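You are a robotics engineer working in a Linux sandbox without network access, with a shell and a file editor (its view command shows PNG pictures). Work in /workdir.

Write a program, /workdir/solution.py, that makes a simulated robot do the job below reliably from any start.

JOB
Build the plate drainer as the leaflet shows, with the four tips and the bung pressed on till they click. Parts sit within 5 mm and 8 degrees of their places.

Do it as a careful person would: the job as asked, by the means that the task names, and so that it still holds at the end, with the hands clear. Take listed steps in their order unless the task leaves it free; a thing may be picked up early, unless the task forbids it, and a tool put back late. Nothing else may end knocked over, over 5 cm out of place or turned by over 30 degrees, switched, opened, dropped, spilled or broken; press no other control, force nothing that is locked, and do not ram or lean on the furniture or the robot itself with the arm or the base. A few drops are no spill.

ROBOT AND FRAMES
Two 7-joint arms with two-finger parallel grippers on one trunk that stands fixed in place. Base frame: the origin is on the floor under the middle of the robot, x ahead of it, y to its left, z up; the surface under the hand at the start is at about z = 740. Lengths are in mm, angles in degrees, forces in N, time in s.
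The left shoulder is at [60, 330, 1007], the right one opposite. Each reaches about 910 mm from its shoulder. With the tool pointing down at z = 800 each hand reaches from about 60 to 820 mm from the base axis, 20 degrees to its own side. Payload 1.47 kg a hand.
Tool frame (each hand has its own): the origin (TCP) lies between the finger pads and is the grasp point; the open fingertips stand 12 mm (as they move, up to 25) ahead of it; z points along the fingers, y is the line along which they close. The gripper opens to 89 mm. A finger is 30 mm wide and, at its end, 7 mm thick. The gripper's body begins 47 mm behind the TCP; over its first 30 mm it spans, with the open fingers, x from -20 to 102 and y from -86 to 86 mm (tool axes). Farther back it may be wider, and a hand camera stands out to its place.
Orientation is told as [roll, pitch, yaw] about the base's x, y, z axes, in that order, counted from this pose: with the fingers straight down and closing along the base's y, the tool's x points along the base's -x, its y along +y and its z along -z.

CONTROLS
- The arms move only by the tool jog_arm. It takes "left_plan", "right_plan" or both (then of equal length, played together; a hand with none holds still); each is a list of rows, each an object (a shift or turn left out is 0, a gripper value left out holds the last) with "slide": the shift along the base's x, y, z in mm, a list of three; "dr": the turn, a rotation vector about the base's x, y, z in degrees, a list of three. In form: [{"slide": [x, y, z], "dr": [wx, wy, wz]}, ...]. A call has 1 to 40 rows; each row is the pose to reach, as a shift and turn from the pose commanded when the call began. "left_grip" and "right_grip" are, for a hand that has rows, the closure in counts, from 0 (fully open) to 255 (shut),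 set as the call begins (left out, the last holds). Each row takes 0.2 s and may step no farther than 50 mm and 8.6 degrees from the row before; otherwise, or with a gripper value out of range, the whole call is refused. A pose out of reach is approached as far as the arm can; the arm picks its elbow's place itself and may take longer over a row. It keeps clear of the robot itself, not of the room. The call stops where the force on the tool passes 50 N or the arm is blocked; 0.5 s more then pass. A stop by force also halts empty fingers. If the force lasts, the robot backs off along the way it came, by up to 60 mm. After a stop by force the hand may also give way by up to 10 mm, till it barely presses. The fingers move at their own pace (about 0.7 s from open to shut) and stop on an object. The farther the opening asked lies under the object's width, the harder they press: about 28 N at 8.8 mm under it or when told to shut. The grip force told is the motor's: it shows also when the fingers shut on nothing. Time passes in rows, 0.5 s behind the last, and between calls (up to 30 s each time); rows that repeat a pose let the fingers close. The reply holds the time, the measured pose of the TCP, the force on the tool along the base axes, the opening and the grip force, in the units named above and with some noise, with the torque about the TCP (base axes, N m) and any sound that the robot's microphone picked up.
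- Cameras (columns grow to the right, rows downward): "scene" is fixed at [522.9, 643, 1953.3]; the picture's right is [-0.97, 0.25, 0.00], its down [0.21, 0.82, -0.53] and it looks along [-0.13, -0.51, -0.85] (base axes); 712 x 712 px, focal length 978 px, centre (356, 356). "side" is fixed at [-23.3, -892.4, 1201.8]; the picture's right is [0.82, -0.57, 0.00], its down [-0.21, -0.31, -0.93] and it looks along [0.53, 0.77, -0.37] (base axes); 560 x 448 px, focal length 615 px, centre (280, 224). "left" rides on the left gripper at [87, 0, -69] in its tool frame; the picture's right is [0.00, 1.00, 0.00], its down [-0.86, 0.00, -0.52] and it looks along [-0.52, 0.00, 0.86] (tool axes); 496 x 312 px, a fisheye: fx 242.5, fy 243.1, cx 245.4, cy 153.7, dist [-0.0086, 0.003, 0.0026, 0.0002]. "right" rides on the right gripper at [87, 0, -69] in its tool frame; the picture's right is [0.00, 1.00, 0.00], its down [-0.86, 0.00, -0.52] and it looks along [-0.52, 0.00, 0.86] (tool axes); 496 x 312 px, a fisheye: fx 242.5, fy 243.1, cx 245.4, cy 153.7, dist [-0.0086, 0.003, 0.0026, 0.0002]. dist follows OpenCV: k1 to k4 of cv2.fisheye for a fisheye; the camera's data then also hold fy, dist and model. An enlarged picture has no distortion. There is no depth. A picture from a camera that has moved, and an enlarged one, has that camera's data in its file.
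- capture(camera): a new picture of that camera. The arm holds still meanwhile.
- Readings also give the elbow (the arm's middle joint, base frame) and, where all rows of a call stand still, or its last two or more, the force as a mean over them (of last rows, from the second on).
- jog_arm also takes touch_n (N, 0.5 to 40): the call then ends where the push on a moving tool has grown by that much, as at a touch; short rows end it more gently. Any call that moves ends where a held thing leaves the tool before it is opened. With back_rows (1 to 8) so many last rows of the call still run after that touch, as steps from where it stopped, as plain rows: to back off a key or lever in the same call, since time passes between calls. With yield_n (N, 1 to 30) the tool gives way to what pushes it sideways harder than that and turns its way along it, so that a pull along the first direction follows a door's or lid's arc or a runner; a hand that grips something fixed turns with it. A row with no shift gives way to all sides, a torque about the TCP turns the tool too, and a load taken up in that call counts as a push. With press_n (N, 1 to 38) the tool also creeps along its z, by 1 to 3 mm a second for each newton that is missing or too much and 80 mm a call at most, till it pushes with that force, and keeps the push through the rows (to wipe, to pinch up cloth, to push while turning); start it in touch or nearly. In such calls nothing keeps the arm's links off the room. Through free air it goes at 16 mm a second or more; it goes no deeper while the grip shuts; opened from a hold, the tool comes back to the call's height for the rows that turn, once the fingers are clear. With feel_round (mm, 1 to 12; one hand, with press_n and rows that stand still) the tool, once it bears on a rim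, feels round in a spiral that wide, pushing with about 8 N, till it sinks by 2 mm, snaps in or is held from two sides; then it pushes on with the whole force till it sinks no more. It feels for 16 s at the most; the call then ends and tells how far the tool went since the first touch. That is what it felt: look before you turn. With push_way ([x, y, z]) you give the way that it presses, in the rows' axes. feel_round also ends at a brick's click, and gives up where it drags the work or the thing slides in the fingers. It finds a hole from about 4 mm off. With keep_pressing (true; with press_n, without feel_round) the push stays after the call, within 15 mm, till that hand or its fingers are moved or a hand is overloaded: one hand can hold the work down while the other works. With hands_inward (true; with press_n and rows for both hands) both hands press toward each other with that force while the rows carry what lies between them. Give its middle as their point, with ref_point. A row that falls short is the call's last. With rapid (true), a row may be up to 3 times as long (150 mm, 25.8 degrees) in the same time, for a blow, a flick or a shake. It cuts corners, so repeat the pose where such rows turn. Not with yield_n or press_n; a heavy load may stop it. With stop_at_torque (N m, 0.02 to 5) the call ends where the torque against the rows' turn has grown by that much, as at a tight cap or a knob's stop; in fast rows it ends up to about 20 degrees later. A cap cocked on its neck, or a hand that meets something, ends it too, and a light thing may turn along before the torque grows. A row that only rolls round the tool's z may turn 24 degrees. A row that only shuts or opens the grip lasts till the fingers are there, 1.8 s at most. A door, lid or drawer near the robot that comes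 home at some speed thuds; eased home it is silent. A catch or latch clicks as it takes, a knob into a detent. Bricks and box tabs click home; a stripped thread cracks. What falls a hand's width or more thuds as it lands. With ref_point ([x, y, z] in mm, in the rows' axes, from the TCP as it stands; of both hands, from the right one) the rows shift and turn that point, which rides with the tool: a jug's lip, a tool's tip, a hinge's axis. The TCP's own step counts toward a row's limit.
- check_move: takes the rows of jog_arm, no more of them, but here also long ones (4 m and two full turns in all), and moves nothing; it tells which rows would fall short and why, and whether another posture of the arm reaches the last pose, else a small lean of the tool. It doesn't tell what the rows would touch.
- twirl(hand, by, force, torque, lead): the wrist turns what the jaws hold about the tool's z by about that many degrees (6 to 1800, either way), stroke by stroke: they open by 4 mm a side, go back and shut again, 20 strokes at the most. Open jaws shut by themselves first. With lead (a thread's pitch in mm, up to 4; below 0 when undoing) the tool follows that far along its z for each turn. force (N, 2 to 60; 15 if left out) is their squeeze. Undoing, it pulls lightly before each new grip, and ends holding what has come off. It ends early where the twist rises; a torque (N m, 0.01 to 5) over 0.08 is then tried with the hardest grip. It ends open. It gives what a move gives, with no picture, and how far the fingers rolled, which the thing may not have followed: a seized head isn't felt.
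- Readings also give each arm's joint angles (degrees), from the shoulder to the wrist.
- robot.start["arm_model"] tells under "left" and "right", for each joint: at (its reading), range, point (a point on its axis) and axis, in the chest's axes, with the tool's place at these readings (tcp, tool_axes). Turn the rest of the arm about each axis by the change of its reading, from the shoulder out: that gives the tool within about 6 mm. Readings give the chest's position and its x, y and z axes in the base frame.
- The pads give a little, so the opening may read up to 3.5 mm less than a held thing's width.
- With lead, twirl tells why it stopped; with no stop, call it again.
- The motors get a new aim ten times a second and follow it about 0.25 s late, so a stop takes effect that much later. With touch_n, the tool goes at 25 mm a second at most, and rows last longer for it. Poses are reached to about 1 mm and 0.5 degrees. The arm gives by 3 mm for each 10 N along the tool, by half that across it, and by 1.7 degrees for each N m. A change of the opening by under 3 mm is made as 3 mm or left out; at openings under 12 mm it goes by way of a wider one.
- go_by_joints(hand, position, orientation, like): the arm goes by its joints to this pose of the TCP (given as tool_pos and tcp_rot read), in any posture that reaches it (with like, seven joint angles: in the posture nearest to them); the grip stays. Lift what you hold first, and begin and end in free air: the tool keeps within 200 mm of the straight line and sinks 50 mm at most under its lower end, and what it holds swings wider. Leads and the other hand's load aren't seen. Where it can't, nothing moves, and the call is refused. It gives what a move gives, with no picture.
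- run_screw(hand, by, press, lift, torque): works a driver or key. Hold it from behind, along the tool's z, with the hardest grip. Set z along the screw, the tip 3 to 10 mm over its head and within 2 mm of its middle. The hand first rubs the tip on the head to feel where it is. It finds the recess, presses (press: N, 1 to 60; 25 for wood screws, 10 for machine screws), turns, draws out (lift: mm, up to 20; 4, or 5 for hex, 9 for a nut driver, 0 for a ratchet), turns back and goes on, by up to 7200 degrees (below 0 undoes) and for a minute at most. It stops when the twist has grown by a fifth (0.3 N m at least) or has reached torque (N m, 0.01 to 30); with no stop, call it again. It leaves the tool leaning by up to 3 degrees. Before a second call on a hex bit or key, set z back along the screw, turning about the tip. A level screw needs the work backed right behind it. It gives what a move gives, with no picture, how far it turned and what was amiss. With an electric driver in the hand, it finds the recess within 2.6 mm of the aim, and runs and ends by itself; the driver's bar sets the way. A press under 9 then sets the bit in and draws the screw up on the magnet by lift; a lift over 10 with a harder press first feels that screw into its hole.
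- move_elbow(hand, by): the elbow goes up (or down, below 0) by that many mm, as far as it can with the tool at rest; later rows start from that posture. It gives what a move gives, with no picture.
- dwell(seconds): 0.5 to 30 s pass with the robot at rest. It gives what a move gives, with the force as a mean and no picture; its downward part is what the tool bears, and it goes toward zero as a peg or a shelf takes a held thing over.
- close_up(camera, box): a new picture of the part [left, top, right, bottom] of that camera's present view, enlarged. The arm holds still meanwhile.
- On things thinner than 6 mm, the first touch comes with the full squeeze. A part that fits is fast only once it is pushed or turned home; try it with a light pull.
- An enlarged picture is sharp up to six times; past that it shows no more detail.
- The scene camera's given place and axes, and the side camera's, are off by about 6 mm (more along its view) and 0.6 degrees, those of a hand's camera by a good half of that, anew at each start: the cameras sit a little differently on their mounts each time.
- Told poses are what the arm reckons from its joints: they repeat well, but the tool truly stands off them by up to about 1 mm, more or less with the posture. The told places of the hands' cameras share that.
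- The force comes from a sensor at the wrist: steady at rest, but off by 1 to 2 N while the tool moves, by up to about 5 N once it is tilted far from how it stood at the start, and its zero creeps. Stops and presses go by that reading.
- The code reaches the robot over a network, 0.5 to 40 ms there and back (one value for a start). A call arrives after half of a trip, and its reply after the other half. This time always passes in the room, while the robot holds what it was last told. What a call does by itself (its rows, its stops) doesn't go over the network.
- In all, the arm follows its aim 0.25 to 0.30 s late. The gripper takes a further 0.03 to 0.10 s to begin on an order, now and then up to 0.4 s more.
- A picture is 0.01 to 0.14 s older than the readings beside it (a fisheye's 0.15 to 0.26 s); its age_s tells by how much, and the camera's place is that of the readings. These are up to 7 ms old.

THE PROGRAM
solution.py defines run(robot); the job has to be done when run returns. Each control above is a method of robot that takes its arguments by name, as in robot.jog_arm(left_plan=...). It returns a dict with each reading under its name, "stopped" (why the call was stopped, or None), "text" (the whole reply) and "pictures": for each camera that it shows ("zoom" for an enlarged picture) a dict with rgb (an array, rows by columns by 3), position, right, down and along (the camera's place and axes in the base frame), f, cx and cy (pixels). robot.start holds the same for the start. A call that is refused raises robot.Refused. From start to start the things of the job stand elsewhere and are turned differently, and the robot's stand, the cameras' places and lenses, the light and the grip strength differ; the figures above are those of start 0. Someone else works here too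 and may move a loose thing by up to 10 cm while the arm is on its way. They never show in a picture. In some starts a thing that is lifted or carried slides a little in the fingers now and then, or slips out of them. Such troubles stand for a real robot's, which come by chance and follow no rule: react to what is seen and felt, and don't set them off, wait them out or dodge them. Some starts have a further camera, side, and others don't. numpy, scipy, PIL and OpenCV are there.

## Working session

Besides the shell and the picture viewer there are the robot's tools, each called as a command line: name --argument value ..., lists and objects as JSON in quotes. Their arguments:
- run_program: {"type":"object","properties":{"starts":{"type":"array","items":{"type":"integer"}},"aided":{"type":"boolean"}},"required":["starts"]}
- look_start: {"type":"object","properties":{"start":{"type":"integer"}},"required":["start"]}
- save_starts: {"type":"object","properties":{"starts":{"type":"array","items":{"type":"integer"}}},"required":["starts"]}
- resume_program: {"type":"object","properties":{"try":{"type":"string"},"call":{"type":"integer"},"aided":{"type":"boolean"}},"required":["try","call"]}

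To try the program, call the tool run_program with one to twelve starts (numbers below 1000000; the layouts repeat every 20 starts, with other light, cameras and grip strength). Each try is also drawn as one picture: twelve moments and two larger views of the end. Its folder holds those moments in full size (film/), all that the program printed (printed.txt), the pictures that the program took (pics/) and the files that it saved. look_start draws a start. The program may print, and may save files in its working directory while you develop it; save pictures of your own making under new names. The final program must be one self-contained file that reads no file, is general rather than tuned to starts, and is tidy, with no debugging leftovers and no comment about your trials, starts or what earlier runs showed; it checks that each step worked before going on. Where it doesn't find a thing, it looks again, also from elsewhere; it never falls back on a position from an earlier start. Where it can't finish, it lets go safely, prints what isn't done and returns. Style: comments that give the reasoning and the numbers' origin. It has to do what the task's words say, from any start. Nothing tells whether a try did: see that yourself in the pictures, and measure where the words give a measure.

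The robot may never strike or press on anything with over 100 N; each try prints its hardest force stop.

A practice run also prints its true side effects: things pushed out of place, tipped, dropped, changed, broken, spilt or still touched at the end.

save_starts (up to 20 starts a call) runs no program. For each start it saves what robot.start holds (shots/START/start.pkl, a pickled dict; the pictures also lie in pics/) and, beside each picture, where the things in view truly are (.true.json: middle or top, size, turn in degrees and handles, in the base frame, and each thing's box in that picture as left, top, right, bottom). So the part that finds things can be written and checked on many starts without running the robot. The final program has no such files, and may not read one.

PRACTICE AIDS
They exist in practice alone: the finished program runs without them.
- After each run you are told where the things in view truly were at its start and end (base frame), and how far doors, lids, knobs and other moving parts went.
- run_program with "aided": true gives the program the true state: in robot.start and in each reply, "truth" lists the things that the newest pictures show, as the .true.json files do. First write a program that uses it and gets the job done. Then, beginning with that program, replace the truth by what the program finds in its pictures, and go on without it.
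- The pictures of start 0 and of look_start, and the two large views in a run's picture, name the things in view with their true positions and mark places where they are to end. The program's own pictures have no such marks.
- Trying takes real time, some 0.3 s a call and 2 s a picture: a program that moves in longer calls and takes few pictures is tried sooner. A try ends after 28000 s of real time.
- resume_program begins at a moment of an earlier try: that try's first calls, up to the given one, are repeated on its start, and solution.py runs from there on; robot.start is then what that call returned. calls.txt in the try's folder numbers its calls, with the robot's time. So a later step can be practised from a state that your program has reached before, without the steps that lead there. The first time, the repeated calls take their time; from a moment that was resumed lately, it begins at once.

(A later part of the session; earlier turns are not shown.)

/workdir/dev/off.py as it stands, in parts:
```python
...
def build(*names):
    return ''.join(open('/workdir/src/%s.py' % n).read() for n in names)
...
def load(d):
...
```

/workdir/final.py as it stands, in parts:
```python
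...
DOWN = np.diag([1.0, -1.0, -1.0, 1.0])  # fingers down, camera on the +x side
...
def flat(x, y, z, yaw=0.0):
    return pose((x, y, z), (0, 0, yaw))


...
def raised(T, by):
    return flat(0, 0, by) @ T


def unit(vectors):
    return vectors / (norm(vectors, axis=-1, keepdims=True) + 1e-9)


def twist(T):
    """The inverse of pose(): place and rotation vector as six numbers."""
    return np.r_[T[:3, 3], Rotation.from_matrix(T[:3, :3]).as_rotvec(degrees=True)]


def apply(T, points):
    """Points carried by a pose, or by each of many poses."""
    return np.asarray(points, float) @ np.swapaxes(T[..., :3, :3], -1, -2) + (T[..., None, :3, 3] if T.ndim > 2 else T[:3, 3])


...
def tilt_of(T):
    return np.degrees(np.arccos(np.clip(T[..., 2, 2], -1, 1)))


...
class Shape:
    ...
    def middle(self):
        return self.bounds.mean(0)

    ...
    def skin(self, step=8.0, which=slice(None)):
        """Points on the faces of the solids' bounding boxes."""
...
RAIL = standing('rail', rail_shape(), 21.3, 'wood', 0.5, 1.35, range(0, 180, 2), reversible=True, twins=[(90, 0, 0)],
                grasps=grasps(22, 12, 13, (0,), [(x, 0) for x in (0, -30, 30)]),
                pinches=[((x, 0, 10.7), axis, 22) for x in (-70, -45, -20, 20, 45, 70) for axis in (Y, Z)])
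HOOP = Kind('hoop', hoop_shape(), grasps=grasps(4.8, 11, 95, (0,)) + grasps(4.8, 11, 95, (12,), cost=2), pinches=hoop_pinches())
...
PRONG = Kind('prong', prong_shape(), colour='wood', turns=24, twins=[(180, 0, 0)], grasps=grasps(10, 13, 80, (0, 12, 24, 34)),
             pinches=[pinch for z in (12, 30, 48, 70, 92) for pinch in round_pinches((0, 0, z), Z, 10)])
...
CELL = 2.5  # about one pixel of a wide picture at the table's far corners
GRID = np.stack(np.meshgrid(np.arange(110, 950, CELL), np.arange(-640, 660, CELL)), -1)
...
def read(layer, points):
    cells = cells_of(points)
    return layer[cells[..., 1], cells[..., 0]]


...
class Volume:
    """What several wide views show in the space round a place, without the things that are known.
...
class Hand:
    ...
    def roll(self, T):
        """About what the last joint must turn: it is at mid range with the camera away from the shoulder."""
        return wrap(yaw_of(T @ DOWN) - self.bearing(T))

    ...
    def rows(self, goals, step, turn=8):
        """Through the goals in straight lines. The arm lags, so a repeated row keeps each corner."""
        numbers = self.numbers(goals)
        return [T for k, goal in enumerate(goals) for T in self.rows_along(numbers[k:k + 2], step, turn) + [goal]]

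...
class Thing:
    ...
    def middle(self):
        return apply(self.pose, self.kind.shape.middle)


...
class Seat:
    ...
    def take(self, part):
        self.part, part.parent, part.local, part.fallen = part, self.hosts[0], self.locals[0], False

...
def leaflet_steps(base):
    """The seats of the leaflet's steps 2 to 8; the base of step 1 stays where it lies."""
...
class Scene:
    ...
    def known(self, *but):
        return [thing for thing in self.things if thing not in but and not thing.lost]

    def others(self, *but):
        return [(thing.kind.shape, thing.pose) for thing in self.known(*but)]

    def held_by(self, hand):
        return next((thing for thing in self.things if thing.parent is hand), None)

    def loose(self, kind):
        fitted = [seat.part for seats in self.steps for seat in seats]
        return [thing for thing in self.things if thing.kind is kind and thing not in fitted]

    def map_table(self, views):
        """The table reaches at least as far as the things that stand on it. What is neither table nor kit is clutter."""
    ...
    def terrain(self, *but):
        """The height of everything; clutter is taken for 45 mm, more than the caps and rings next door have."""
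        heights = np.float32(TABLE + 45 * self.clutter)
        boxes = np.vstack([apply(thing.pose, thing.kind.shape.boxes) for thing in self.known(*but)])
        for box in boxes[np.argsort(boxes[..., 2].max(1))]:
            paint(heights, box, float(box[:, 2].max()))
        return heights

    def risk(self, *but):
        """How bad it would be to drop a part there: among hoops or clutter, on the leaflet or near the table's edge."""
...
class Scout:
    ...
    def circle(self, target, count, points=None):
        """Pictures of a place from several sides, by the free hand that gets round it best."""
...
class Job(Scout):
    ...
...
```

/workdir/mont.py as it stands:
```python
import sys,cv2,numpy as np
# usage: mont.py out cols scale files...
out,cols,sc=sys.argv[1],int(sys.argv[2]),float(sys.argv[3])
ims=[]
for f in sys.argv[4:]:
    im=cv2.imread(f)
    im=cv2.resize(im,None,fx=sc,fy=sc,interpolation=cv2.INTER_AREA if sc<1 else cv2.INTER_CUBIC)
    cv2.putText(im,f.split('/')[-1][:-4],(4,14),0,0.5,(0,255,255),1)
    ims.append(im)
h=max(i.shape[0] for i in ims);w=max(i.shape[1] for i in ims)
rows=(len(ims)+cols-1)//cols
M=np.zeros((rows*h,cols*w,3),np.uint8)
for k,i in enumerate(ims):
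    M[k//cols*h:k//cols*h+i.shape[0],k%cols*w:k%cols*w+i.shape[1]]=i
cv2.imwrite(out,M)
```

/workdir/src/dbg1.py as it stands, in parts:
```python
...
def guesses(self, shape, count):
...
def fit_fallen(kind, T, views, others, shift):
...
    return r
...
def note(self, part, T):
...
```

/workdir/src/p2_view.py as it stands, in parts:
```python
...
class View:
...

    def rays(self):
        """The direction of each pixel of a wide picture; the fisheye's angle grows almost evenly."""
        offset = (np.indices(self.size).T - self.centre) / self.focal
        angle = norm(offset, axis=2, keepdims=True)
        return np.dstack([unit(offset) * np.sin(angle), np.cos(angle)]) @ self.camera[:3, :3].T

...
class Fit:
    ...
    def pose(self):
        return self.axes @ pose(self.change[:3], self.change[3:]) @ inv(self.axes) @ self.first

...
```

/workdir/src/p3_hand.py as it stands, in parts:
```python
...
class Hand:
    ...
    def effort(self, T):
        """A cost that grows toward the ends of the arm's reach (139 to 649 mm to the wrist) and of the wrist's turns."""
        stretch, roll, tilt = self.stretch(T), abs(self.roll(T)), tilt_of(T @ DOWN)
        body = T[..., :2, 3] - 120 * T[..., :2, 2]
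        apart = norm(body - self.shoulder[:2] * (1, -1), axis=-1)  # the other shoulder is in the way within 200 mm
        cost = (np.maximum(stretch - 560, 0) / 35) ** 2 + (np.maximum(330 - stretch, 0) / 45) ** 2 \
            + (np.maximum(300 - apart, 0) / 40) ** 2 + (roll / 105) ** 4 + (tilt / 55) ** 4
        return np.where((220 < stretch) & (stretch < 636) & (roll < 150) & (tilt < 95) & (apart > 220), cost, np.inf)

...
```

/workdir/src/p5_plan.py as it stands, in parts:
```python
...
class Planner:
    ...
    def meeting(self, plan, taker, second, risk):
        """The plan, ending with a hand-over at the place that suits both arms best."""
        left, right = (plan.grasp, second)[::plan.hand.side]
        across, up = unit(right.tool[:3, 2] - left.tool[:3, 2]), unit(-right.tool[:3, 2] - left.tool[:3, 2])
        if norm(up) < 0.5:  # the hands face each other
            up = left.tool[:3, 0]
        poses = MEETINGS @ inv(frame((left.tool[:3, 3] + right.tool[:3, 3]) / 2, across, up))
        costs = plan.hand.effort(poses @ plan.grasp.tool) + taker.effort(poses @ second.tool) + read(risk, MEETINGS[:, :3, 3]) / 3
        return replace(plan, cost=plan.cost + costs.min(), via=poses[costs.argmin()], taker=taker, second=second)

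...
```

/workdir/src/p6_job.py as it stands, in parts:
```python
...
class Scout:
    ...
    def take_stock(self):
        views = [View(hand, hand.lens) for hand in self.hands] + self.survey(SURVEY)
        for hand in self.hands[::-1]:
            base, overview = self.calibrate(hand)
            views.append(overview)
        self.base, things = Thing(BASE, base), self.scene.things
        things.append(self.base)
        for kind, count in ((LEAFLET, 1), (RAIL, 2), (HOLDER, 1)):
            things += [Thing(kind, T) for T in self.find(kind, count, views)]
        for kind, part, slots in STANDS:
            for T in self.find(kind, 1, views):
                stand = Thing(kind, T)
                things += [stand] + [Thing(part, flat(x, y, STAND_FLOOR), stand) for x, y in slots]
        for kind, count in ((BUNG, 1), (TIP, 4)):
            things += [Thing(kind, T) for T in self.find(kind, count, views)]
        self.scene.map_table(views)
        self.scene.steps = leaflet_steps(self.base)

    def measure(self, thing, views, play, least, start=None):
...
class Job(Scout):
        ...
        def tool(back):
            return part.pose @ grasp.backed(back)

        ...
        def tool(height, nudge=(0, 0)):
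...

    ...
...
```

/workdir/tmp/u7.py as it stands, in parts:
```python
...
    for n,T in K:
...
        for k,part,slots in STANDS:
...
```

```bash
        self.carry(part, raised(T, 12))
        hand.move(raised(T, -4), step=3, touch_n=3)
        part.grasp = replace(part.grasp, back=where[2, :3])
        self.let_go(part, 30)

    # ---- putting in

    def measure_held(self, hand, part, views):
        """Between the pads a part can shift along the tool's x and z and swing about its y: a little, or more if it slid."""
        along = 0.05 if part.kind is HOOP else 1
        firm, slid = (Fit(part.kind.shape, part.pose, views, play, hand.pose @ pose((0, 0, 15)), self.scene.others(part))
                      for play in ((along, 0.5, along, 0.8, 0.8 * along, 0.1), (4, 0.5, 4, 0.8, 4, 0.1)))
        fit = slid if slid.support > firm.support + 0.1 else firm
        if fit.support < 0.35:
            raise Trouble(f'the {part.kind.name} is not in the fingers as it was')
        part.put(fit.pose, hand)

    def measure_seat(self, hand, part, seat):
        wide = hand.look()
        if not self.measure_on_table(self.base, [wide]):
            self.find_again(self.base)
            raise Trouble('the base had been moved')
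        mouth = apply(raised(seat.pose, seat.depth - 8), part.kind.shape.edges[:, :3] * (1.3, 1.3, 0))
        close = [hand.look(np.vstack([part.points, mouth]))]
        if close[0].focal[0] < 800 and part.kind is not HOOP:
            eye = wide.camera[:3, 3]
            close.append(hand.look(mouth[[norm(mouth - eye, axis=1).argmin()]]))
        for host in seat.hosts:
            if host is self.base:
                self.measure_on_table(host, [wide, *close])
            elif not self.measure(host, close, self.play_of(host), 0.35):
                raise Trouble(f'the {host.kind.name} is not in its place')
        self.measure_held(hand, part, close)
        if part.kind is HOOP:
            self.measure_leg(hand, part, seat)

    def measure_leg(self, hand, hoop, seat):
        """Hold the leg nearest to the camera half in front of its hole and see how much it covers."""
        eye = (hand.pose @ hand.mount)[:3, 3]
        side = np.sign(apply(inv(hoop.pose), eye)[0])
        rail, local = min(zip(seat.hosts, seat.locals), key=lambda pair: norm(pair[0].pose[:3, 3] - eye))
        for beyond in (0, 4, -4, 8, -8):
            hole, eye = apply(rail.pose, (local[0, 3], 0, 21.3)), (hand.pose @ hand.mount)[:3, 3]
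            edge = apply(hoop.pose, (side * (44.4 + beyond), 0, 0))
            goal = hole + (eye - edge) * 10 / (eye - edge)[2]
            hand.travel(flat(*goal - edge) @ hand.pose, step=8)
            view = hand.look([hole])
            self.measure(rail, [view], (0.4, 0.4, 0.1, 0.05, 0.05, 0.05), 0.35)
            shift = shift_over_hole(view, HOOP.shape, hoop.pose, apply(rail.pose, (local[0, 3], 0, 21.3)))
            if shift is not None:
                return hoop.put(flat(*0.95 * shift) @ hoop.pose, hand)

    @staticmethod
    def play_of(part):
        """Seated parts have half a millimetre of play; slender ones may lean in it by up to 3 degrees."""
        lean = 1.5 if part.kind in (PRONG, HOOP, TIP) else 0.3
        return 0.6, 0.6, 0.4, lean, lean, 0.6

    def lower(self, hand, T, depth, force):
        """From `depth` + 3 above `T` down to a touch; slowly where the part enters and where it lands."""
        heights = np.r_[np.arange(depth + 1.5, depth - 5, -1.5), np.arange(depth - 8, 4, -5), np.arange(3, -4.5, -1.5)]
        heights = np.minimum.accumulate(heights)
        touched = hand.play([raised(T, h) for h in heights[heights < hand.aim[2, 3] - T[2, 3]]], touch_n=force)
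        return touched, hand.pose[2, 3] - T[2, 3]

    def press(self, hand, part):
        for force in part.kind.presses:
            hand.play([hand.aim] * 8, press_n=force, push_way=[0, 0, -1])
            part.clicked = 'snap' in hand.state['text'] or 'click' in hand.state['text']
            if part.clicked:
                break
        for _ in range(6):  # the arm is a spring of 0.3 mm/N that stays wound up after a press
            if hand.force[2] > 2.5:
                hand.play([raised(hand.aim, 0.3 * hand.force[2])] * 3)

    def insert(self, part, seat):
        hand = part.parent
        turn = self.planner.best_turn(hand, part, seat.pose, replace(part.grasp, tool=inv(part.local)))[1]
        if turn is None:
            raise Trouble(f'the {part.kind.name} cannot be brought to its place as it is held')

        def tool(height, nudge=(0, 0)):
            return raised(seat.pose, height) @ flat(*nudge, 0) @ turn @ inv(part.local)

        part.fallen = False
        self.take_turn(hand)
        self.carry(part, tool(seat.depth + 16))
        for nudge in NUDGES:
            self.measure_seat(hand, part, seat)
            hand.travel(tool(seat.depth + 8, nudge), step=8)
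            hand.travel(tool(seat.depth + 3, nudge), step=5)
            touched, left = self.lower(hand, tool(0, nudge), seat.depth, 3)
            self.check_hold(part)
            if part.kind.presses:
                self.press(hand, part)
            else:
                for _ in range(2):
                    if touched and left > 3:
                        touched, left = self.lower(hand, tool(0, nudge), seat.depth, 6)
                        self.check_hold(part)
            if part.clicked or (not part.kind.presses and left < min(seat.depth / 2, 9)):
                break
            hand.travel(tool(seat.depth + 16), step=15)
            self.check_hold(part)
        else:
            raise Trouble(f'the {part.kind.name} does not go in')
        self.let_go(part, 30)
        if part.clicked or left < 3:  # else it stays lost till a look from all sides has settled it
            seat.take(part)
            part.lost = False
            if not self.measure(part, [hand.look(part.points)], self.play_of(part), 0.3):
                self.doubt(seat)
            elif part.kind is HOOP:
                seat.take(part)  # it leans at the least touch

    def doubt(self, seat):
        seat.part.put(seat.part.pose, None)
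        seat.part.lost, seat.part = True, None

    # ---- step by step

    def advance(self, seat):
        """Do the next thing that brings a part nearer to this seat."""
        lost = next((thing for thing in self.scene.things if thing.lost), None)
        held = next((thing for thing in self.scene.things if thing.grasp), None)
        if lost:
            return self.locate(lost)
        if held is None:
            plan = self.planner.plan(seat)
            self.pick(plan)
            if plan.taker:
                self.hand_over(plan)
            elif plan.via is not None:
                return self.set_down(plan.part, plan.via)
            held = plan.part
        self.insert(held, seat)

    def recover(self, set_down):
        """After trouble, a part may have slipped out. One that is still held is set down if asked."""
        for part in [thing for thing in self.scene.things if thing.grasp]:
            if part.parent.opening < part.grasp.width / 2:
                part.put(part.pose, None)
                part.grasp, part.lost = None, True
            elif set_down or part.fallen:
                self.set_down(part)

    def build(self):
        troubles = 0
        while seat := next((seat for seat in itertools.chain(*self.scene.steps) if seat.part is None), None):
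            try:
                if troubles:
                    self.recover(troubles > 1)
                self.advance(seat)
                troubles *= seat.part is None
            except Trouble as trouble:
                troubles += 1
                print(f'Trying again: {str(trouble)[:90]}.')
                if troubles > 4:
                    raise


def run(robot):
    job = Job(robot)
    try:
        job.take_stock()
        job.build()
        print('The plate drainer is built.')
    except Trouble as trouble:
        print(f'Not finished: {trouble}.')
    for hand in job.hands:
        job.park(hand)
E
cat > mk.sh <<'E'
#!/bin/sh
cd /workdir/src
cat p1_geom.py p1b_kit.py p2_view.py p2b_search.py p2c_hunt.py p3_hand.py p4_scene.py p5_plan.py p6_job.py > ../final.py
cat ../final.py dbg0.py dbg1.py "$@" > ../solution.py
cd ..; python3 -c "import solution"
E
rm src/p4_job.py
python3 - <<'E'
p='/workdir/src/dbg1.py'; s=open(p).read()
s=s.replace("def _wrap(name):\n    f = getattr(Job, name)","def _wrap(name, C=None):\n    C = C or Job; f = getattr(C, name)")
s=s.replace("    setattr(Job, name, g)","    setattr(C, name, g)")
s=s.replace("'w', r.grasp.width)","'w', r.grasp.width, 'world lean %.0f' % tilt_of(r.part.pose @ r.grasp.tool @ DOWN), 'HANDOVER' if r.taker else 'SETDOWN' if r.via is not None else '', '%.1fs' % (time.process_time() - t0))")
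s=s.replace("        try: r = f(self, *a, **k)","        t0 = time.process_time()\n        if name in ('locate', 'plan'): snap(name)\n        try: r = f(self, *a, **k)")
s=s.replace("for _n in ('calibrate', 'survey', 'plan', 'pick', 'insert', 'find_again'): _wrap(_n)","""for _n in ('calibrate', 'survey', 'pick', 'insert', 'find_again', 'locate', 'hand_over', 'set_down'): _wrap(_n)
_wrap('plan', Planner)
JOB, SNAPS = [], []
_init = Job.__init__
def init(self, robot): _init(self, robot); JOB.append(self)
Job.__init__ = init
def snap(name):
    j = JOB[0]; sc = j.scene; seats = list(itertools.chain(*sc.steps))
    SNAPS.append(dict(what=name, view=len(VIEWS), grey={h.name: h.grey for h in j.hands}, hands=[h.pose for h in j.hands], clutter=np.packbits(sc.clutter), safe=np.packbits(sc.safe),
        things=[dict(kind=t.kind.name, pose=t.pose, lost=t.lost, fallen=t.fallen, stand=t.parent is not None, seat=next((k for k, s in enumerate(seats) if s.part is t), None)) for t in sc.things]))
    pickle.dump(SNAPS, open('snaps.pkl', 'wb')); LOG('   snap', len(SNAPS) - 1)
_guesses = Volume.guesses
def guesses(self, shape, count):
    r = _guesses(self, shape, count); LOG('   guesses', [('%.2f' % s, np.round(apply(T, shape.middle)).astype(int).tolist()) for s, T in r]); return r
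Volume.guesses = guesses
_ff = fit_fallen
def fit_fallen(kind, T, views, others, shift):
    QUIET[0] += 1; r = _ff(kind, T, views, others, shift); QUIET[0] -= 1
    LOG('     fallen', kind.name, [v.n for v in views], 'sup %.2f n %d' % (r.support, r.seen), np.round(apply(r.pose, kind.shape.middle), 1).tolist(), 'tilt %.0f' % tilt_of(r.pose))
    FITS.append(dict(name=kind.name, views=[v.n for v in views], out=r.pose, support=r.support)); pickle.dump(FITS, open('fits.pkl', 'wb'))
    return r
_note = Job.note
def note(self, part, T):
    _note(self, part, T); LOG('   FOUND', part.kind.name, np.round(part.middle).tolist(), 'tilt %.0f' % tilt_of(T), 'seated' if part.parent else 'fallen' if part.fallen else 'standing')
Job.note = note
_soh = shift_over_hole
def shift_over_hole(*a):
    r = _soh(*a); LOG('   LEG', r); return r""")
open(p,'w').write(s)
p='/workdir/dev/off.py'; s=open(p).read()
s=s.replace("'p2b_search', 'p3_hand')","'p2b_search', 'p2c_hunt', 'p3_hand', 'p4_scene', 'p5_plan', 'p6_job')")
s+='''
KINDS = {k.name: k for k in [LEAFLET, BASE, RAIL, HOOP, BUNG, PRONG, TIP, HOLDER, DIVIDER] + [s[0] for s in STANDS]}
class Rb:
    class Refused(Exception): pass
def job_at(d, n):
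    """A Job as it stood at snapshot n of a run."""
    S = pickle.load(open(d + '/snaps.pkl', 'rb'))[n]; r = Rb(); r.start = pickle.load(open('/workdir/shots/0/start.pkl', 'rb')); j = Job(r); sc = j.scene
    for k in ('clutter', 'safe'): setattr(sc, k, np.unpackbits(S[k])[:GRID[..., 0].size].reshape(GRID.shape[:2]))
    for e in S['things']:
        t = Thing(KINDS[e['kind']], e['pose']); t.lost, t.fallen = e['lost'], e['fallen']; sc.things.append(t)
    j.base = sc.things[0]; sc.steps = leaflet_steps(j.base); seats = list(itertools.chain(*sc.steps))
    for e, t in zip(S['things'], sc.things):
        if e['seat'] is not None: seats[e['seat']].part = t
    return j, S
'''
open(p,'w').write(s)
E
cat > src/e_drop.py <<'E'
# deliberate drops for development
import random as _r
DROP = dict(p=0.5, kinds=None, armed=None, rng=None, done=set())
_carry = Job.carry
def carry(self, part, goal):
    hand = part.parent
    rng = DROP['rng'] = DROP['rng'] or _r.Random(int(self.base.pose[0, 3] * 1000))
    if id(part) in DROP['done'] or rng.random() > DROP['p'] or (DROP['kinds'] and part.kind.name not in DROP['kinds']): return _carry(self, part, goal)
    DROP['done'].add(id(part))
    rows = low_way(self.scene, hand, part, goal); k = rng.randrange(3, len(rows) + 1)
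    hand.follow(rows[:k]); hand.play((rows[k:] + [goal] * 2)[:2], opening=part.grasp.width + 9)
    if hand.aim[2, 3] < CRUISE + 20: hand.play([raised(hand.aim, 25)] * 2)
    hand.move(raised(hand.aim, 30)); hand.grip(0); LOG('   DROPPED at row %d of %d' % (k, len(rows)), np.round(part.middle).tolist())
    raise Trouble('test drop')
Job.carry = carry
E
./mk.sh e_drop.py
cat > tmp/u7.py <<'E'
# dry run of the planner on the surveyed scenes
import sys; sys.path.insert(0,'dev')
from off import *
def scene_job(st):
    b,K=pickle.load(open('tmp/scene%d.pkl'%st,'rb'));r=Rb();r.start=pickle.load(open('shots/%d/start.pkl'%st,'rb'));j=Job(r)
    j.base=Thing(BASE,b);T_=j.scene.things;T_.append(j.base)
    for n,T in K:
        t=Thing(KINDS[n],T);T_.append(t)
        for k,part,slots in STANDS:
            if k.name==n: T_+=[Thing(part,flat(x,y,4),t) for x,y in slots]
    paint(j.scene.safe, np.vstack([t.points for t in T_]), 1); j.scene.steps=leaflet_steps(j.base); return j
if __name__=='__main__':
  for f in sorted(glob.glob('tmp/scene*.pkl'),key=lambda f:int(f[9:-4]))[int(sys.argv[1])::2]:
    st=int(f[9:-4]); j=scene_job(st); out=[]; t=time.time()
    for seat in itertools.chain(*j.scene.steps):
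        try: p=j.planner.plan(seat);part=p.part;out.append('%s%s%d(%.0f)'%(seat.kind.name[:2],p.hand.name[0].upper(),tilt_of(p.part.pose@p.grasp.tool@DOWN)+.1,p.cost)+('w' if p.grasp.width==3 else '')+('H' if p.taker else 'S' if p.via is not None else ''))
        except Trouble: out.append('**%s**'%seat.kind.name);part=j.scene.loose(seat.kind)[0]
        seat.take(part)
    print(st,' '.join(out),'%.0fs'%(time.time()-t))
E
(python3 tmp/u7.py 0 > tmp/o0 2>&1 &  python3 tmp/u7.py 1 > tmp/o1 2>&1; wait); cat tmp/o0 tmp/o1
```

```text
0 raR0(1) raL0(6) hoR0(3) hoR0(4) hoR0(4) hoL0(5) hoL0(5) hoL0(3) buR15(9) prR0(2) prR0(2) prR0(2) prR0(3) tiL0(1) tiR0(1) tiL0(2) tiL12(2) hoR0(1) diR0(3) diR0(4) 1s
2 raR0(1) raL0(4) hoL0(3) hoL0(4) hoL0(4) hoL0(5) hoL0(5) hoL0(5) buR15(5) prR12(3) prR12(3) prR0(2) prR0(1) tiR12(2) tiL12(2) tiR12(3) tiR24(4) hoR15(5)w diR0(3) diR0(4) 2s
5 raL0(1) raL0(3) hoL0(3) hoL0(5) hoL0(5) hoL0(5) hoL0(5) hoL0(4) buR15(5) prL24(5) prR12(4) prR12(3) prR12(2) tiL0(1) tiL12(2) tiR12(2) tiL24(4) hoR0(2) diR0(3) diR0(4) 1s
9 raL0(1) raR0(3) hoL0(3) hoL0(5) hoL0(5) hoL0(5) hoL0(5) hoL0(3) buL15(4) prR0(2) prR0(2) prR0(2) prR0(1) tiL0(1) tiR0(1) tiR12(2) tiR12(3) hoR15(3) diR0(3) diR0(4) 1s
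11 raR0(1) raL0(6) hoR0(3) hoR0(5) hoL0(5) hoL0(5) hoL0(5) hoL0(3) buL15(3) prR0(3) prR0(2) prR0(2) prR0(1) tiL0(1) tiR0(1) tiL0(2) tiL0(2) hoR0(1) diR0(3) diR0(5) 1s
13 raL0(1) raR0(3) hoL0(3) hoL0(5) hoL0(5) hoL0(5) hoL0(5) hoL0(3) buL15(4) prL12(3) prR12(3) prR12(3) prR0(1) tiL0(1) tiL0(3) tiL12(5) tiR24(4) hoR15(5) diR0(3) diR0(3) 1s
1 raL0(1) raR0(3) hoL0(3) hoL0(5) hoL0(5) hoL0(5) hoL0(6) hoR0(6) buL30(5)S prL0(2) prL0(2) prR0(2) prR0(1) tiL0(1) tiR0(1) tiR24(5) tiR24(5) hoR0(1) diR0(3) diR0(3) 4s
3 raL0(1) raR0(4) hoR0(3) hoL0(5) hoL0(5) hoL0(5) hoL0(5) hoL0(3) buR15(4) prR12(3) prR0(2) prR0(2) prR0(1) tiL0(1) tiR0(1) tiR0(2) tiR12(3) hoR0(1) diR0(3) diR0(4) 1s
7 raL0(1) raR0(4) hoL0(3) hoL0(5) hoL0(5) hoL0(5) hoL0(5) hoL0(4) buL0(2) prL0(2) prL0(2) prL0(2) prR0(1) tiR24(4) tiL15(4) tiL15(6) tiR32(10) hoR0(1) diL0(2) diL0(3) 2s
10 raL0(1) raR0(3) hoL0(3) hoL0(5) hoL0(5) hoL0(5) hoL0(5) hoL0(3) buL15(5) prL12(3) prR12(3) prR12(3) prR0(1) tiL0(1) tiL0(2) tiL12(3) tiL12(4) hoR15(2) diR0(3) diR0(4) 1s
12 raR0(1) raR0(4) hoL0(3) hoL0(5) hoL0(5) hoL0(5) hoL0(5) hoL0(6) buR0(2) prL24(5) prR12(3) prR12(3) prR0(2) tiL0(2) tiL12(2) tiR12(2) tiR12(2) hoR0(1) diR0(3) diR0(3) 1s
```

run_program --starts '[4,1]'

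```text
start 4: the program ran to its end; ended at 22 s after 14 calls; force stops 0; side effects: none; picture: runs/016_start4/film.png
truly, at the start (base frame, mm): drip base middle [468.0, 17.0, 754.0], turned -87.0 degrees; hoop rail middle [273.0, 136.0, 751.0], turned -88.0 degrees; hoop rail middle [264.0, -120.0, 751.0], turned -100.0 degrees; plate hoop middle [389.0, 289.0, 798.0], turned -3.0 degrees; plate hoop middle [423.0, 287.0, 798.0], turned -3.0 degrees; plate hoop middle [457.0, 285.0, 798.0], turned -3.0 degrees; plate hoop middle [491.0, 284.0, 798.0], turned -3.0 degrees; plate hoop middle [525.0, 282.0, 798.0], turned -3.0 degrees; plate hoop middle [559.0, 280.0, 798.0], turned -3.0 degrees; glass prong middle [406.0, -213.0, 801.0], turned -88.0 degrees; glass prong middle [450.0, -211.0, 801.0], turned -88.0 degrees; glass prong middle [494.0, -209.0, 801.0], turned -88.0 degrees; glass prong middle [538.0, -207.0, 801.0], turned -88.0 degrees; cutlery holder middle [681.0, -219.0, 784.0], turned 106.0 degrees; cutlery divider middle [361.0, -315.0, 795.0], turned -83.0 degrees; cutlery divider middle [397.0, -311.0, 795.0], turned -83.0 degrees
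truly, at the end (base frame, mm): drip base middle [468.0, 17.0, 754.0], turned -87.0 degrees; hoop rail middle [273.0, 136.0, 751.0], turned -88.0 degrees; hoop rail middle [264.0, -120.0, 751.0], turned -100.0 degrees; plate hoop middle [389.0, 289.0, 798.0], turned -3.0 degrees; plate hoop middle [423.0, 287.0, 798.0], turned -3.0 degrees; plate hoop middle [457.0, 285.0, 798.0], turned -3.0 degrees; plate hoop middle [491.0, 284.0, 798.0], turned -3.0 degrees; plate hoop middle [525.0, 282.0, 798.0], turned -3.0 degrees; plate hoop middle [559.0, 280.0, 798.0], turned -3.0 degrees; glass prong middle [406.0, -213.0, 801.0], turned -88.0 degrees; glass prong middle [450.0, -211.0, 801.0], turned -88.0 degrees; glass prong middle [494.0, -209.0, 801.0], turned -88.0 degrees; glass prong middle [538.0, -207.0, 801.0], turned -88.0 degrees; cutlery holder middle [681.0, -219.0, 784.0], turned 106.0 degrees; cutlery divider middle [361.0, -315.0, 795.0], turned -83.0 degrees; cutlery divider middle [397.0, -311.0, 795.0], turned -83.0 degrees

  File "solution.py", line 748, in search
    layers = overhead(views, look, others)
  File "solution.py", line 717, in overhead
    weight *= cv2.remap(view.clear_of(tall), pixels, None, cv2.INTER_NEAREST)
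                        ~~~~~~~~~~~~~^^^^^^
  File "solution.py", line 514, in clear_of
    cv2.fillConvexPoly(clear, cv2.convexHull(self.project(points).astype(np.int32)), 0)
    ~~~~~~~~~~~~~~~~~~^^^^^^^^^^^^^^^^^^^^^^^^^^^^^^^^^^^^^^^^^^^^^^^^^^^^^^^^^^^^^^^^^
cv2.error: OpenCV(4.12.0) :-1: error: (-5:Bad argument) in function 'fillConvexPoly'
> Overload resolution failed:
>  - Layout of the output array img is incompatible with cv::Mat
>  - Expected Ptr<cv::UMat> for argument 'img'

start 1: the program ran to its end; ended at 22 s after 14 calls; force stops 0; side effects: none; picture: runs/016_start1/film.png
truly, at the start (base frame, mm): drip base middle [437.0, 37.0, 754.0], turned -91.0 degrees; hoop rail middle [285.0, 153.0, 751.0], turned -91.0 degrees; hoop rail middle [273.0, -89.0, 751.0], turned -92.0 degrees; plate hoop middle [358.0, 275.0, 798.0], turned 3.0 degrees; plate hoop middle [392.0, 277.0, 798.0], turned 3.0 degrees; plate hoop middle [426.0, 278.0, 798.0], turned 3.0 degrees; plate hoop middle [460.0, 280.0, 798.0], turned 3.0 degrees; plate hoop middle [494.0, 282.0, 798.0], turned 3.0 degrees; plate hoop middle [528.0, 283.0, 798.0], turned 3.0 degrees; glass prong middle [362.0, -176.0, 801.0], turned -92.0 degrees; glass prong middle [406.0, -177.0, 801.0], turned -92.0 degrees; glass prong middle [450.0, -179.0, 801.0], turned -92.0 degrees; glass prong middle [494.0, -181.0, 801.0], turned -92.0 degrees; cutlery holder middle [620.0, -354.0, 784.0], turned 6.0 degrees; cutlery divider middle [492.0, -268.0, 795.0], turned -104.0 degrees; cutlery divider middle [527.0, -277.0, 795.0], turned -104.0 degrees
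truly, at the end (base frame, mm): drip base middle [437.0, 37.0, 754.0], turned -91.0 degrees; hoop rail middle [285.0, 153.0, 751.0], turned -91.0 degrees; hoop rail middle [273.0, -89.0, 751.0], turned -92.0 degrees; plate hoop middle [358.0, 275.0, 798.0], turned 3.0 degrees; plate hoop middle [392.0, 277.0, 798.0], turned 3.0 degrees; plate hoop middle [426.0, 278.0, 798.0], turned 3.0 degrees; plate hoop middle [460.0, 280.0, 798.0], turned 3.0 degrees; plate hoop middle [494.0, 282.0, 798.0], turned 3.0 degrees; plate hoop middle [528.0, 283.0, 798.0], turned 3.0 degrees; glass prong middle [362.0, -176.0, 801.0], turned -92.0 degrees; glass prong middle [406.0, -177.0, 801.0], turned -92.0 degrees; glass prong middle [450.0, -179.0, 801.0], turned -92.0 degrees; glass prong middle [494.0, -181.0, 801.0], turned -92.0 degrees; cutlery holder middle [620.0, -354.0, 784.0], turned 6.0 degrees; cutlery divider middle [492.0, -268.0, 795.0], turned -104.0 degrees; cutlery divider middle [527.0, -277.0, 795.0], turned -104.0 degrees

  File "solution.py", line 748, in search
    layers = overhead(views, look, others)
  File "solution.py", line 717, in overhead
    weight *= cv2.remap(view.clear_of(tall), pixels, None, cv2.INTER_NEAREST)
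                        ~~~~~~~~~~~~~^^^^^^
  File "solution.py", line 514, in clear_of
    cv2.fillConvexPoly(clear, cv2.convexHull(self.project(points).astype(np.int32)), 0)
    ~~~~~~~~~~~~~~~~~~^^^^^^^^^^^^^^^^^^^^^^^^^^^^^^^^^^^^^^^^^^^^^^^^^^^^^^^^^^^^^^^^^
cv2.error: OpenCV(4.12.0) :-1: error: (-5:Bad argument) in function 'fillConvexPoly'
> Overload resolution failed:
>  - Layout of the output array img is incompatible with cv::Mat
>  - Expected Ptr<cv::UMat> for argument 'img'
```

```bash
cd /workdir && python3 - <<'E'
p='src/p2_view.py'; s=open(p).read()
s=s.replace('''    def rays(self):''','''    def all_pixels(self):
        return np.dstack(np.meshgrid(*map(np.arange, self.size)))

    def rays(self):''').replace("np.indices(self.size).T","self.all_pixels()")
open(p,'w').write(s)
E
cat > dev/mock.py <<'E'
"""A robot that moves perfectly and an eye that is always right: to try the logic without the simulator."""
import sys; sys.path.insert(0,'/workdir/dev'); sys.path.insert(0,'/workdir/tmp')
import off
from off import *
from u7 import scene_job
class Mock(Rb):
    def __init__(s, job): s.job, s.st, s.rows, s.width = job, job.hands[0].state, [], {}
    def jog_arm(s, **o):
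        for h in s.job.hands:
            if h.name + '_plan' not in o: continue
            P = o[h.name + '_plan']; assert 1 <= len(P) <= 40, len(P)
            T0 = prev = h.aim
            for r in P:
                T = pose(T0[:3, 3] + r['slide']); T[:3, :3] = pose(turn=r['dr'])[:3, :3] @ T0[:3, :3]
                d = twist(inv(prev) @ T); assert norm(d[:3]) <= 50 and norm(d[3:]) <= 8.6, d
                prev = T; s.rows.append((h, T, s.job.scene.held_by(h)))
                if s.watch: s.watch(h, T)
            s.st[h.name + '_tool_pos'] = T[:3, 3]; s.st[h.name + '_tcp_rot'] = Rotation.from_matrix(T[:3, :3] * (-1, 1, -1)).as_euler('xyz', degrees=True)
            s.st[h.name + '_joint angles'] = [0] * 6 + [h.roll(T) * h.roll_sign]
            if h.name + '_grip' in o: s.st[h.name + '_opening'] = 89.3 * (1 - o[h.name + '_grip'] / 255) or s.width[h]
        return dict(stopped=None, text='snap')
    watch = None
    def check_move(s, **o): return dict(text='ok')
    def capture(s, camera): return dict(pictures={camera: s.job.hands[0].lens})
    def close_up(s, camera, box): return dict(pictures={'zoom': s.job.hands[0].lens})
class FakeFit:
    def __init__(s, shape, T, views, play, axes=None, others=()): s.pose, s.support, s.seen = T, 0.9, 99
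def mock(j):
    m = Mock(j)
    for h in j.hands: h.robot = m
    off.Fit = FakeFit; off.shift_over_hole = lambda *a: np.zeros(3)
    grab = j.grab
    def g(hand, part, grasp): m.width[hand] = grasp.width; return grab(hand, part, grasp)
    j.grab = g
    def locate(part): j.circle(part.middle, 4); j.note(part, part.pose)
    j.locate = locate
    return m
E
cat > tmp/v2.py <<'E'
import sys; sys.path.insert(0,'dev')
from mock import *
st=int(sys.argv[1]); j=scene_job(st); m=mock(j); t=time.time()
im=np.clip((j.scene.terrain()-740)*1.5+40,0,255).astype(np.uint8); im=cv2.cvtColor(im,cv2.COLOR_GRAY2BGR); im[...,2]=np.clip(im[...,2]+20*j.scene.risk(),0,255); im=cv2.resize(im,None,fx=2,fy=2)
carry=j.carry
def c(part,goal):
    n=len(m.rows); loc=part.local; carry(part,goal); R=np.array([T@loc for _,T,_ in m.rows[n:]]); P=R[:,:3,3]
    cv2.polylines(im,[((P[:,:2]-GRID[0,0])/CELL*2).astype(np.int32)],False,[int(x) for x in np.random.randint(80,255,3)],1,cv2.LINE_AA)
    print(part.kind.name,len(P),'z',np.round(P[::4,2]-740).astype(int).tolist())
j.carry=c
j.build(); print(time.time()-t); cv2.imwrite('tmp/a.png',np.transpose(im,(1,0,2))[::-1,::-1])
E
python3 tmp/v2.py 1
cat > tmp/v3.py <<'E'
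import sys; sys.path.insert(0,'dev'); sys.path.insert(0,'tmp')
from off import *
from u7 import scene_job
H,V=load('runs/013_start0'); j=scene_job(0)
for h in H.values(): h.mount=[v for v in V if v.hand is h][-1].e['mount']; h.grey=np.array([168,174,190.])
vs=[v for v in V if v.tag=='lost'][1:3]+[v for v in V if v.tag.startswith('survey')][4:8]
j.scene.map_table(vs)
part=min(j.scene.loose(RAIL),key=lambda t:abs(t.middle[1])); part.lost=True; t=time.time()
vol=Volume(vs,part.middle,'wood',j.scene.known()); print(time.time()-t)
for s,T in vol.guesses(RAIL.shape,4):
    f=fit_fallen(RAIL,T,vs,j.scene.others(),2.5); print(round(s,2),twist(T),f.support,twist(f.pose),time.time()-t)
E
python3 tmp/v3.py
```

```text
rail 19 z [9, 36, 37, 34, 40]
rail 12 z [8, 25, 39]
hoop 26 z [13, 42, 42, 42, 43, 44, 45]
hoop 25 z [13, 42, 42, 43, 43, 45, 45]
hoop 25 z [13, 42, 43, 43, 43, 45, 45]
hoop 26 z [13, 42, 43, 43, 43, 43, 45]
hoop 33 z [13, 42, 43, 43, 43, 43, 43, 45, 45]
hoop 36 z [14, 43, 43, 18, 15, 15, 33, 33, 45]
bung 31 z [7, 21, 15, 15, 15, 15, 15, 15]
bung 19 z [4, 22, 32, 32, 34]
prong 27 z [14, 42, 33, 34, 42, 42, 45]
prong 22 z [16, 39, 33, 42, 42, 45]
prong 18 z [16, 39, 33, 42, 45]
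prong 15 z [16, 39, 44, 45]
tip 21 z [9, 38, 42, 77, 134, 137]
tip 30 z [7, 14, 47, 47, 81, 131, 136, 137]
tip 27 z [7, 36, 49, 93, 144, 144, 137]
tip 31 z [10, 42, 42, 73, 126, 144, 144, 137]
holder 26 z [8, 15, 15, 40, 41, 44, 35]
divider 21 z [15, 38, 40, 84, 109, 110]
divider 21 z [15, 37, 40, 86, 109, 110]
10.196333408355713
0.7394297122955322
0.49 [ 439.9  -136.08  768.93  -71.29   64.22  -65.  ] 0.5034690021137566 [ 439.1  -139.35  761.53  -73.47   68.08  -64.4 ] 2.7062788009643555
0.49 [ 443.91 -150.32  765.81  -73.25   64.77  -64.44] 0.4923151767533665 [ 451.51 -149.71  749.04   -1.7     1.7   -85.02] 3.5764119625091553
0.48 [ 434.71 -119.19  766.2   -75.07   68.51  -67.47] 0.5480056370813887 [ 448.44 -121.07  750.07   -1.63    0.54  -86.11] 4.510474681854248
0.47 [ 433.79 -107.59  766.31  -70.91   70.34  -65.3 ] 0.5585891547056739 [ 436.24 -104.63  761.79  -73.55   68.39  -64.39] 5.41668176651001
```

View /workdir/tmp/a.png

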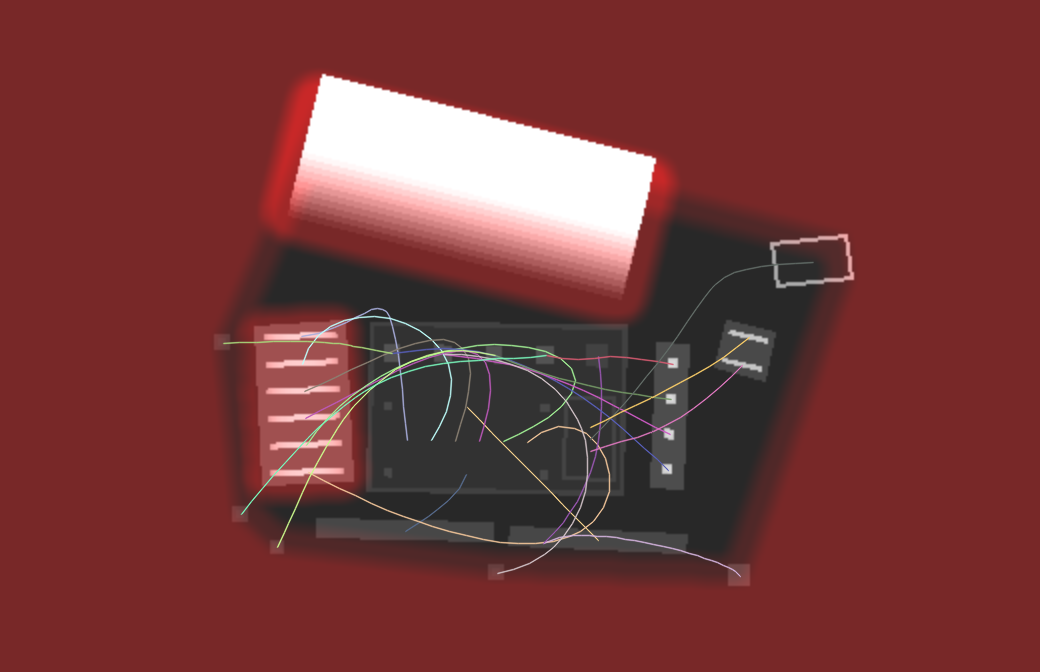

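```bash
cd /workdir && python3 - <<'E'
p='src/p6_job.py'; s=open(p).read()
a="        self.scene.steps = leaflet_steps(self.base)\n"
s=s.replace(a,a+"""        for seats in self.scene.steps:  # fill each row from its far end, so that no part has to pass those that are in
            parts = self.scene.loose(seats[0].kind)
            if parts and seats[0].kind in (HOOP, PRONG, RAIL):
                source = apply(inv(base), parts[0].middle)
                seats.sort(key=lambda seat: -norm(seat.locals[0][:2, 3] - source[:2]))
""")
open(p,'w').write(s)
E
cat > tmp/v4.py <<'E'
import sys; sys.path.insert(0,'dev')
from mock import *
rng=np.random.default_rng(int(sys.argv[1]))
REST={'rail':[(90,0,0)],'hoop':[(90,0,0)],'bung':[(90,0,0),(180,0,0)],'prong':[(90,0,0)],'tip':[(90,0,0),(180,0,0)],'holder':[(90,0,0),(0,90,0)],'divider':[(90,0,0)]}
sts=sorted(int(f[9:-4]) for f in glob.glob('tmp/scene*.pkl'))
for name in sys.argv[3:] or REST:
  out=[]
  for rep in range(int(sys.argv[2])):
    st=rng.choice(sts); j=scene_job(st); m=mock(j); kind=KINDS[name]; seats=list(itertools.chain(*j.scene.steps))
    seat=rng.choice([s for s in seats if s.kind is kind])
    for s in seats[:seats.index(seat)]: s.take(j.scene.loose(s.kind)[0])
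    part=j.scene.loose(kind)[0]; ter=j.scene.terrain(part); r=REST[name][rep%len(REST[name])]
    while 1:
        p=part.middle+rng.random()*(seat.pose[:3,3]-part.middle)+rng.normal(size=3)*50
        T=flat(*p[:2],800,rng.uniform(0,360))@pose(turn=r)@pose(-kind.shape.middle)
        P=apply(T,kind.shape.skin(4)); h=read(ter,P)
        if np.ptp(h)<1 and h.max()<770 and read(j.scene.safe,p): break
    T=raised(T,h.max()+(h.max()>741)-P[:,2].min()); j.note(part,T); t=time.time(); log=[]
    plan=j.planner.plan
    def pl(seat):
        p=plan(seat); log.append('%s%d%s(%.0f)'%(p.hand.name[0],tilt_of(p.part.pose@p.grasp.tool@DOWN)+.1,'H%d/%d'%(tilt_of(p.via@p.grasp.tool@DOWN),tilt_of(p.via@p.second.tool@DOWN)) if p.taker else 'S' if p.via is not None else '',p.cost)); return p
    j.planner.plan=pl
    try:
        for k in range(6):
            if seat.part is None: j.advance(seat)
    except Trouble as e: log.append('**'+str(e)[:25]+str(np.round(T[:3,3])))
    out.append('s%d/%d:'%(st,max(r))+'>'.join(log)+' %.0fs'%(time.time()-t))
  print(name,' | '.join(out),flush=True)
E
(timeout 550 python3 tmp/v4.py 0 8 rail hoop bung prong > tmp/o0 2>&1 & timeout 550 python3 tmp/v4.py 1 8 tip holder divider > tmp/o1 2>&1; wait); cat tmp/o0 tmp/o1
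```

```text
rail s12/90:r0H44/44(8) 2s | s11/90:l0H44/44(7) 1s | s1/90:r0H44/44(8) 2s | s11/90:l0H44/44(8) 1s | s0/90:l0H44/44(7) 1s | s3/90:l0H44/44(7) 1s | s7/90:r15H44/44(12) 2s | s13/90:l0H44/44(6) 1s
hoop s3/90:l0H44/44(12) 1s | s11/90:l0H44/44(12) 1s | s12/90:l0H44/44(14) 1s | s7/90:**no hand can get at the ho[301. 336. 742.] 1s | s13/90:r0H44/44(11) 1s | s11/90:l0H44/44(14) 1s | s13/90:r0H44/44(12) 2s | s0/90:r0H44/44(12) 1s
Traceback (most recent call last):
  File "/workdir/tmp/v4.py", line 25, in <module>
    if seat.part is None: j.advance(seat)
                          ~~~~~~~~~^^^^^^
  File "lib", line 1862, in advance
  File "/workdir/tmp/v4.py", line 21, in pl
    p=plan(seat); log.append('%s%d%s(%.0f)'%(p.hand.name[0],tilt_of(p.part.pose@p.grasp.tool@DOWN)+.1,'H%d/%d'%(tilt_of(p.via@p.grasp.tool@DOWN),tilt_of(p.via@p.second.tool@DOWN)) if p.taker else 'S' if p.via is not None else '',p.cost)); return p
  File "lib", line 1300, in plan
  File "lib", line 1372, in by_other_hand
  File "lib", line 1347, in meeting
numpy.linalg.LinAlgError: Singular matrix
Traceback (most recent call last):
  File "/workdir/tmp/v4.py", line 25, in <module>
    if seat.part is None: j.advance(seat)
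                          ~~~~~~~~~^^^^^^
  File "lib", line 1862, in advance
  File "/workdir/tmp/v4.py", line 21, in pl
    p=plan(seat); log.append('%s%d%s(%.0f)'%(p.hand.name[0],tilt_of(p.part.pose@p.grasp.tool@DOWN)+.1,'H%d/%d'%(tilt_of(p.via@p.grasp.tool@DOWN),tilt_of(p.via@p.second.tool@DOWN)) if p.taker else 'S' if p.via is not None else '',p.cost)); return p
  File "lib", line 1300, in plan
  File "lib", line 1372, in by_other_hand
  File "lib", line 1347, in meeting
numpy.linalg.LinAlgError: Singular matrix
```

```bash
cd /workdir && python3 - <<'E'
p='src/p5_plan.py'; s=open(p).read()
s=s.replace('''        across, up = unit(right.tool[:3, 2] - left.tool[:3, 2]), unit(-right.tool[:3, 2] - left.tool[:3, 2])
        if norm(up) < 0.5:  # the hands face each other
            up = left.tool[:3, 0]
''','''        across = unit(right.tool[:3, 2] - left.tool[:3, 2])
        up = unit(np.cross(across, np.cross(0.001 * left.tool[:3, 0] - left.tool[:3, 2], across)))  # also if they face each other
''')
open(p,'w').write(s)
p='src/p3_hand.py'; s=open(p).read()
s=s.replace("(220 < stretch)","(165 < stretch)")
open(p,'w').write(s)
E
(timeout 550 python3 tmp/v4.py 0 10 bung prong hoop > tmp/o0 2>&1 & timeout 550 python3 tmp/v4.py 1 10 tip holder divider > tmp/o1 2>&1; wait); cat tmp/o0 tmp/o1
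```

```text
bung s12/90:l21H44/44(19) 4s | s10/180:l15H78/78(19) 5s | s7/90:l15H52/52(14) 5s | s13/180:l15H77/77(18) 5s | s11/90:**no hand can get at the bu[498. -36. 759.] 11s | s13/180:r30H73/73(21) 6s | s12/90:l0H44/44(8) 1s | s13/180:**no hand can get at the bu[ 509. -167.  761.] 8s | s2/90:l15H44/44(13) 3s | s12/180:l45H67/67(22) 5s
prong s13/90:l0H38/38(19) 2s | s7/90:l0H44/44(8) 1s | s0/90:l0H44/44(8) 1s | s0/90:**no hand can get at the pr[ 375. -289.  745.] 1s | s3/90:**no hand can get at the pr[563. -33. 752.] 9s | s3/90:r0H50/50(14) 2s | s12/90:r0S(10)>**no hand can get at the pr[634. -43. 752.] 11s | s11/90:l0H44/44(7) 1s | s11/90:l15H52/52(11) 1s | s2/90:l0H44/44(8) 1s
hoop s10/90:r0H45/45(11) 2s | s12/90:l0H44/44(14) 1s | s7/90:**no hand can get at the ho[301. 336. 742.] 1s | s13/90:r0H45/45(11) 1s | s11/90:l0H44/44(14) 1s | s13/90:r0H45/45(12) 2s | s0/90:r0H45/45(12) 2s | s10/90:r0H45/45(11) 2s | s5/90:l0H44/44(11) 1s | s12/90:l0H44/44(17) 1s
tip s7/90:l0H44/44(19) 7s | s0/180:l0H84/84(25) 7s | s7/90:r0H45/45(13) 6s | s3/180:r0S(1)>r0S(1)>r0S(1) 29s | s13/90:r0H45/45(12) 7s | s0/180:**no hand can get at the ti[411. -33. 766.] 14s | s10/90:l0H44/44(14) 9s | s7/180:l0H79/79(21) 8s | s0/90:l15S(12)>l0H44/44(12) 8s | s2/180:r15H77/77(21) 10s
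holder s1/90:r15H37/37(11) 10s | s1/90:r0H44/44(6) 1s | s2/90:**no hand can get at the ho[ 674. -379.  768.] 9s | s11/90:r0H44/44(6) 1s | s1/90:r15H37/37(11) 8s | s0/90:r0H44/44(8) 2s | s7/90:r15H37/37(11) 9s | s9/90:r15H37/37(8) 1s | s3/90:**no hand can get at the ho[ 532. -426.  768.] 19s | s5/90:r0H52/52(10) 4s
divider s0/90:r15H52/52(16) 1s | s13/90:r0H45/45(8) 1s | s10/90:r0H45/45(9) 1s | s0/90:r0H45/45(8) 1s | s5/90:r0H45/45(13) 1s | s9/90:l0H44/44(13) 1s | s12/90:r0H45/45(10) 1s | s9/90:r0H45/45(14) 1s | s1/90:r0H45/45(9) 1s | s10/90:r0H45/45(17) 1s
```

```bash
cd /workdir && python3 - <<'E'
p='tmp/v4.py'; s=open(p).read()
s=s.replace("    out.append('s%d","""    if seat.part is None:
        im=cv2.resize(cv2.cvtColor(np.clip((ter-740)*1.8+40,0,255).astype(np.uint8),cv2.COLOR_GRAY2BGR),None,fx=4,fy=4,interpolation=0)
        for q in (apply(T,kind.shape.edges[:,:3])[:,:2]-GRID[0,0])/CELL*4+2: cv2.circle(im,q.astype(int),1,(0,0,255),-1)
        c=((T[:2,3]-GRID[0,0])/CELL*4).astype(int); im=cv2.copyMakeBorder(im,200,200,200,200,0)[c[1]:c[1]+400,c[0]:c[0]+400]
        im=np.ascontiguousarray(np.transpose(im,(1,0,2))[::-1,::-1]); cv2.putText(im,'%s s%d %d'%(name,st,max(r)),(5,15),0,.5,(0,255,255)); cv2.imwrite('tmp/f_%s_%s_%d.png'%(name,sys.argv[1],rep),im)
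    out.append('s%d""")
open(p,'w').write(s)
E
rm -f tmp/f_*; (timeout 550 python3 tmp/v4.py 0 10 bung prong hoop > tmp/o0 2>&1 & timeout 550 python3 tmp/v4.py 1 10 tip holder > tmp/o1 2>&1; wait); python3 mont.py tmp/a.png 5 0.7 tmp/f_*
```

```text
(no output)
```

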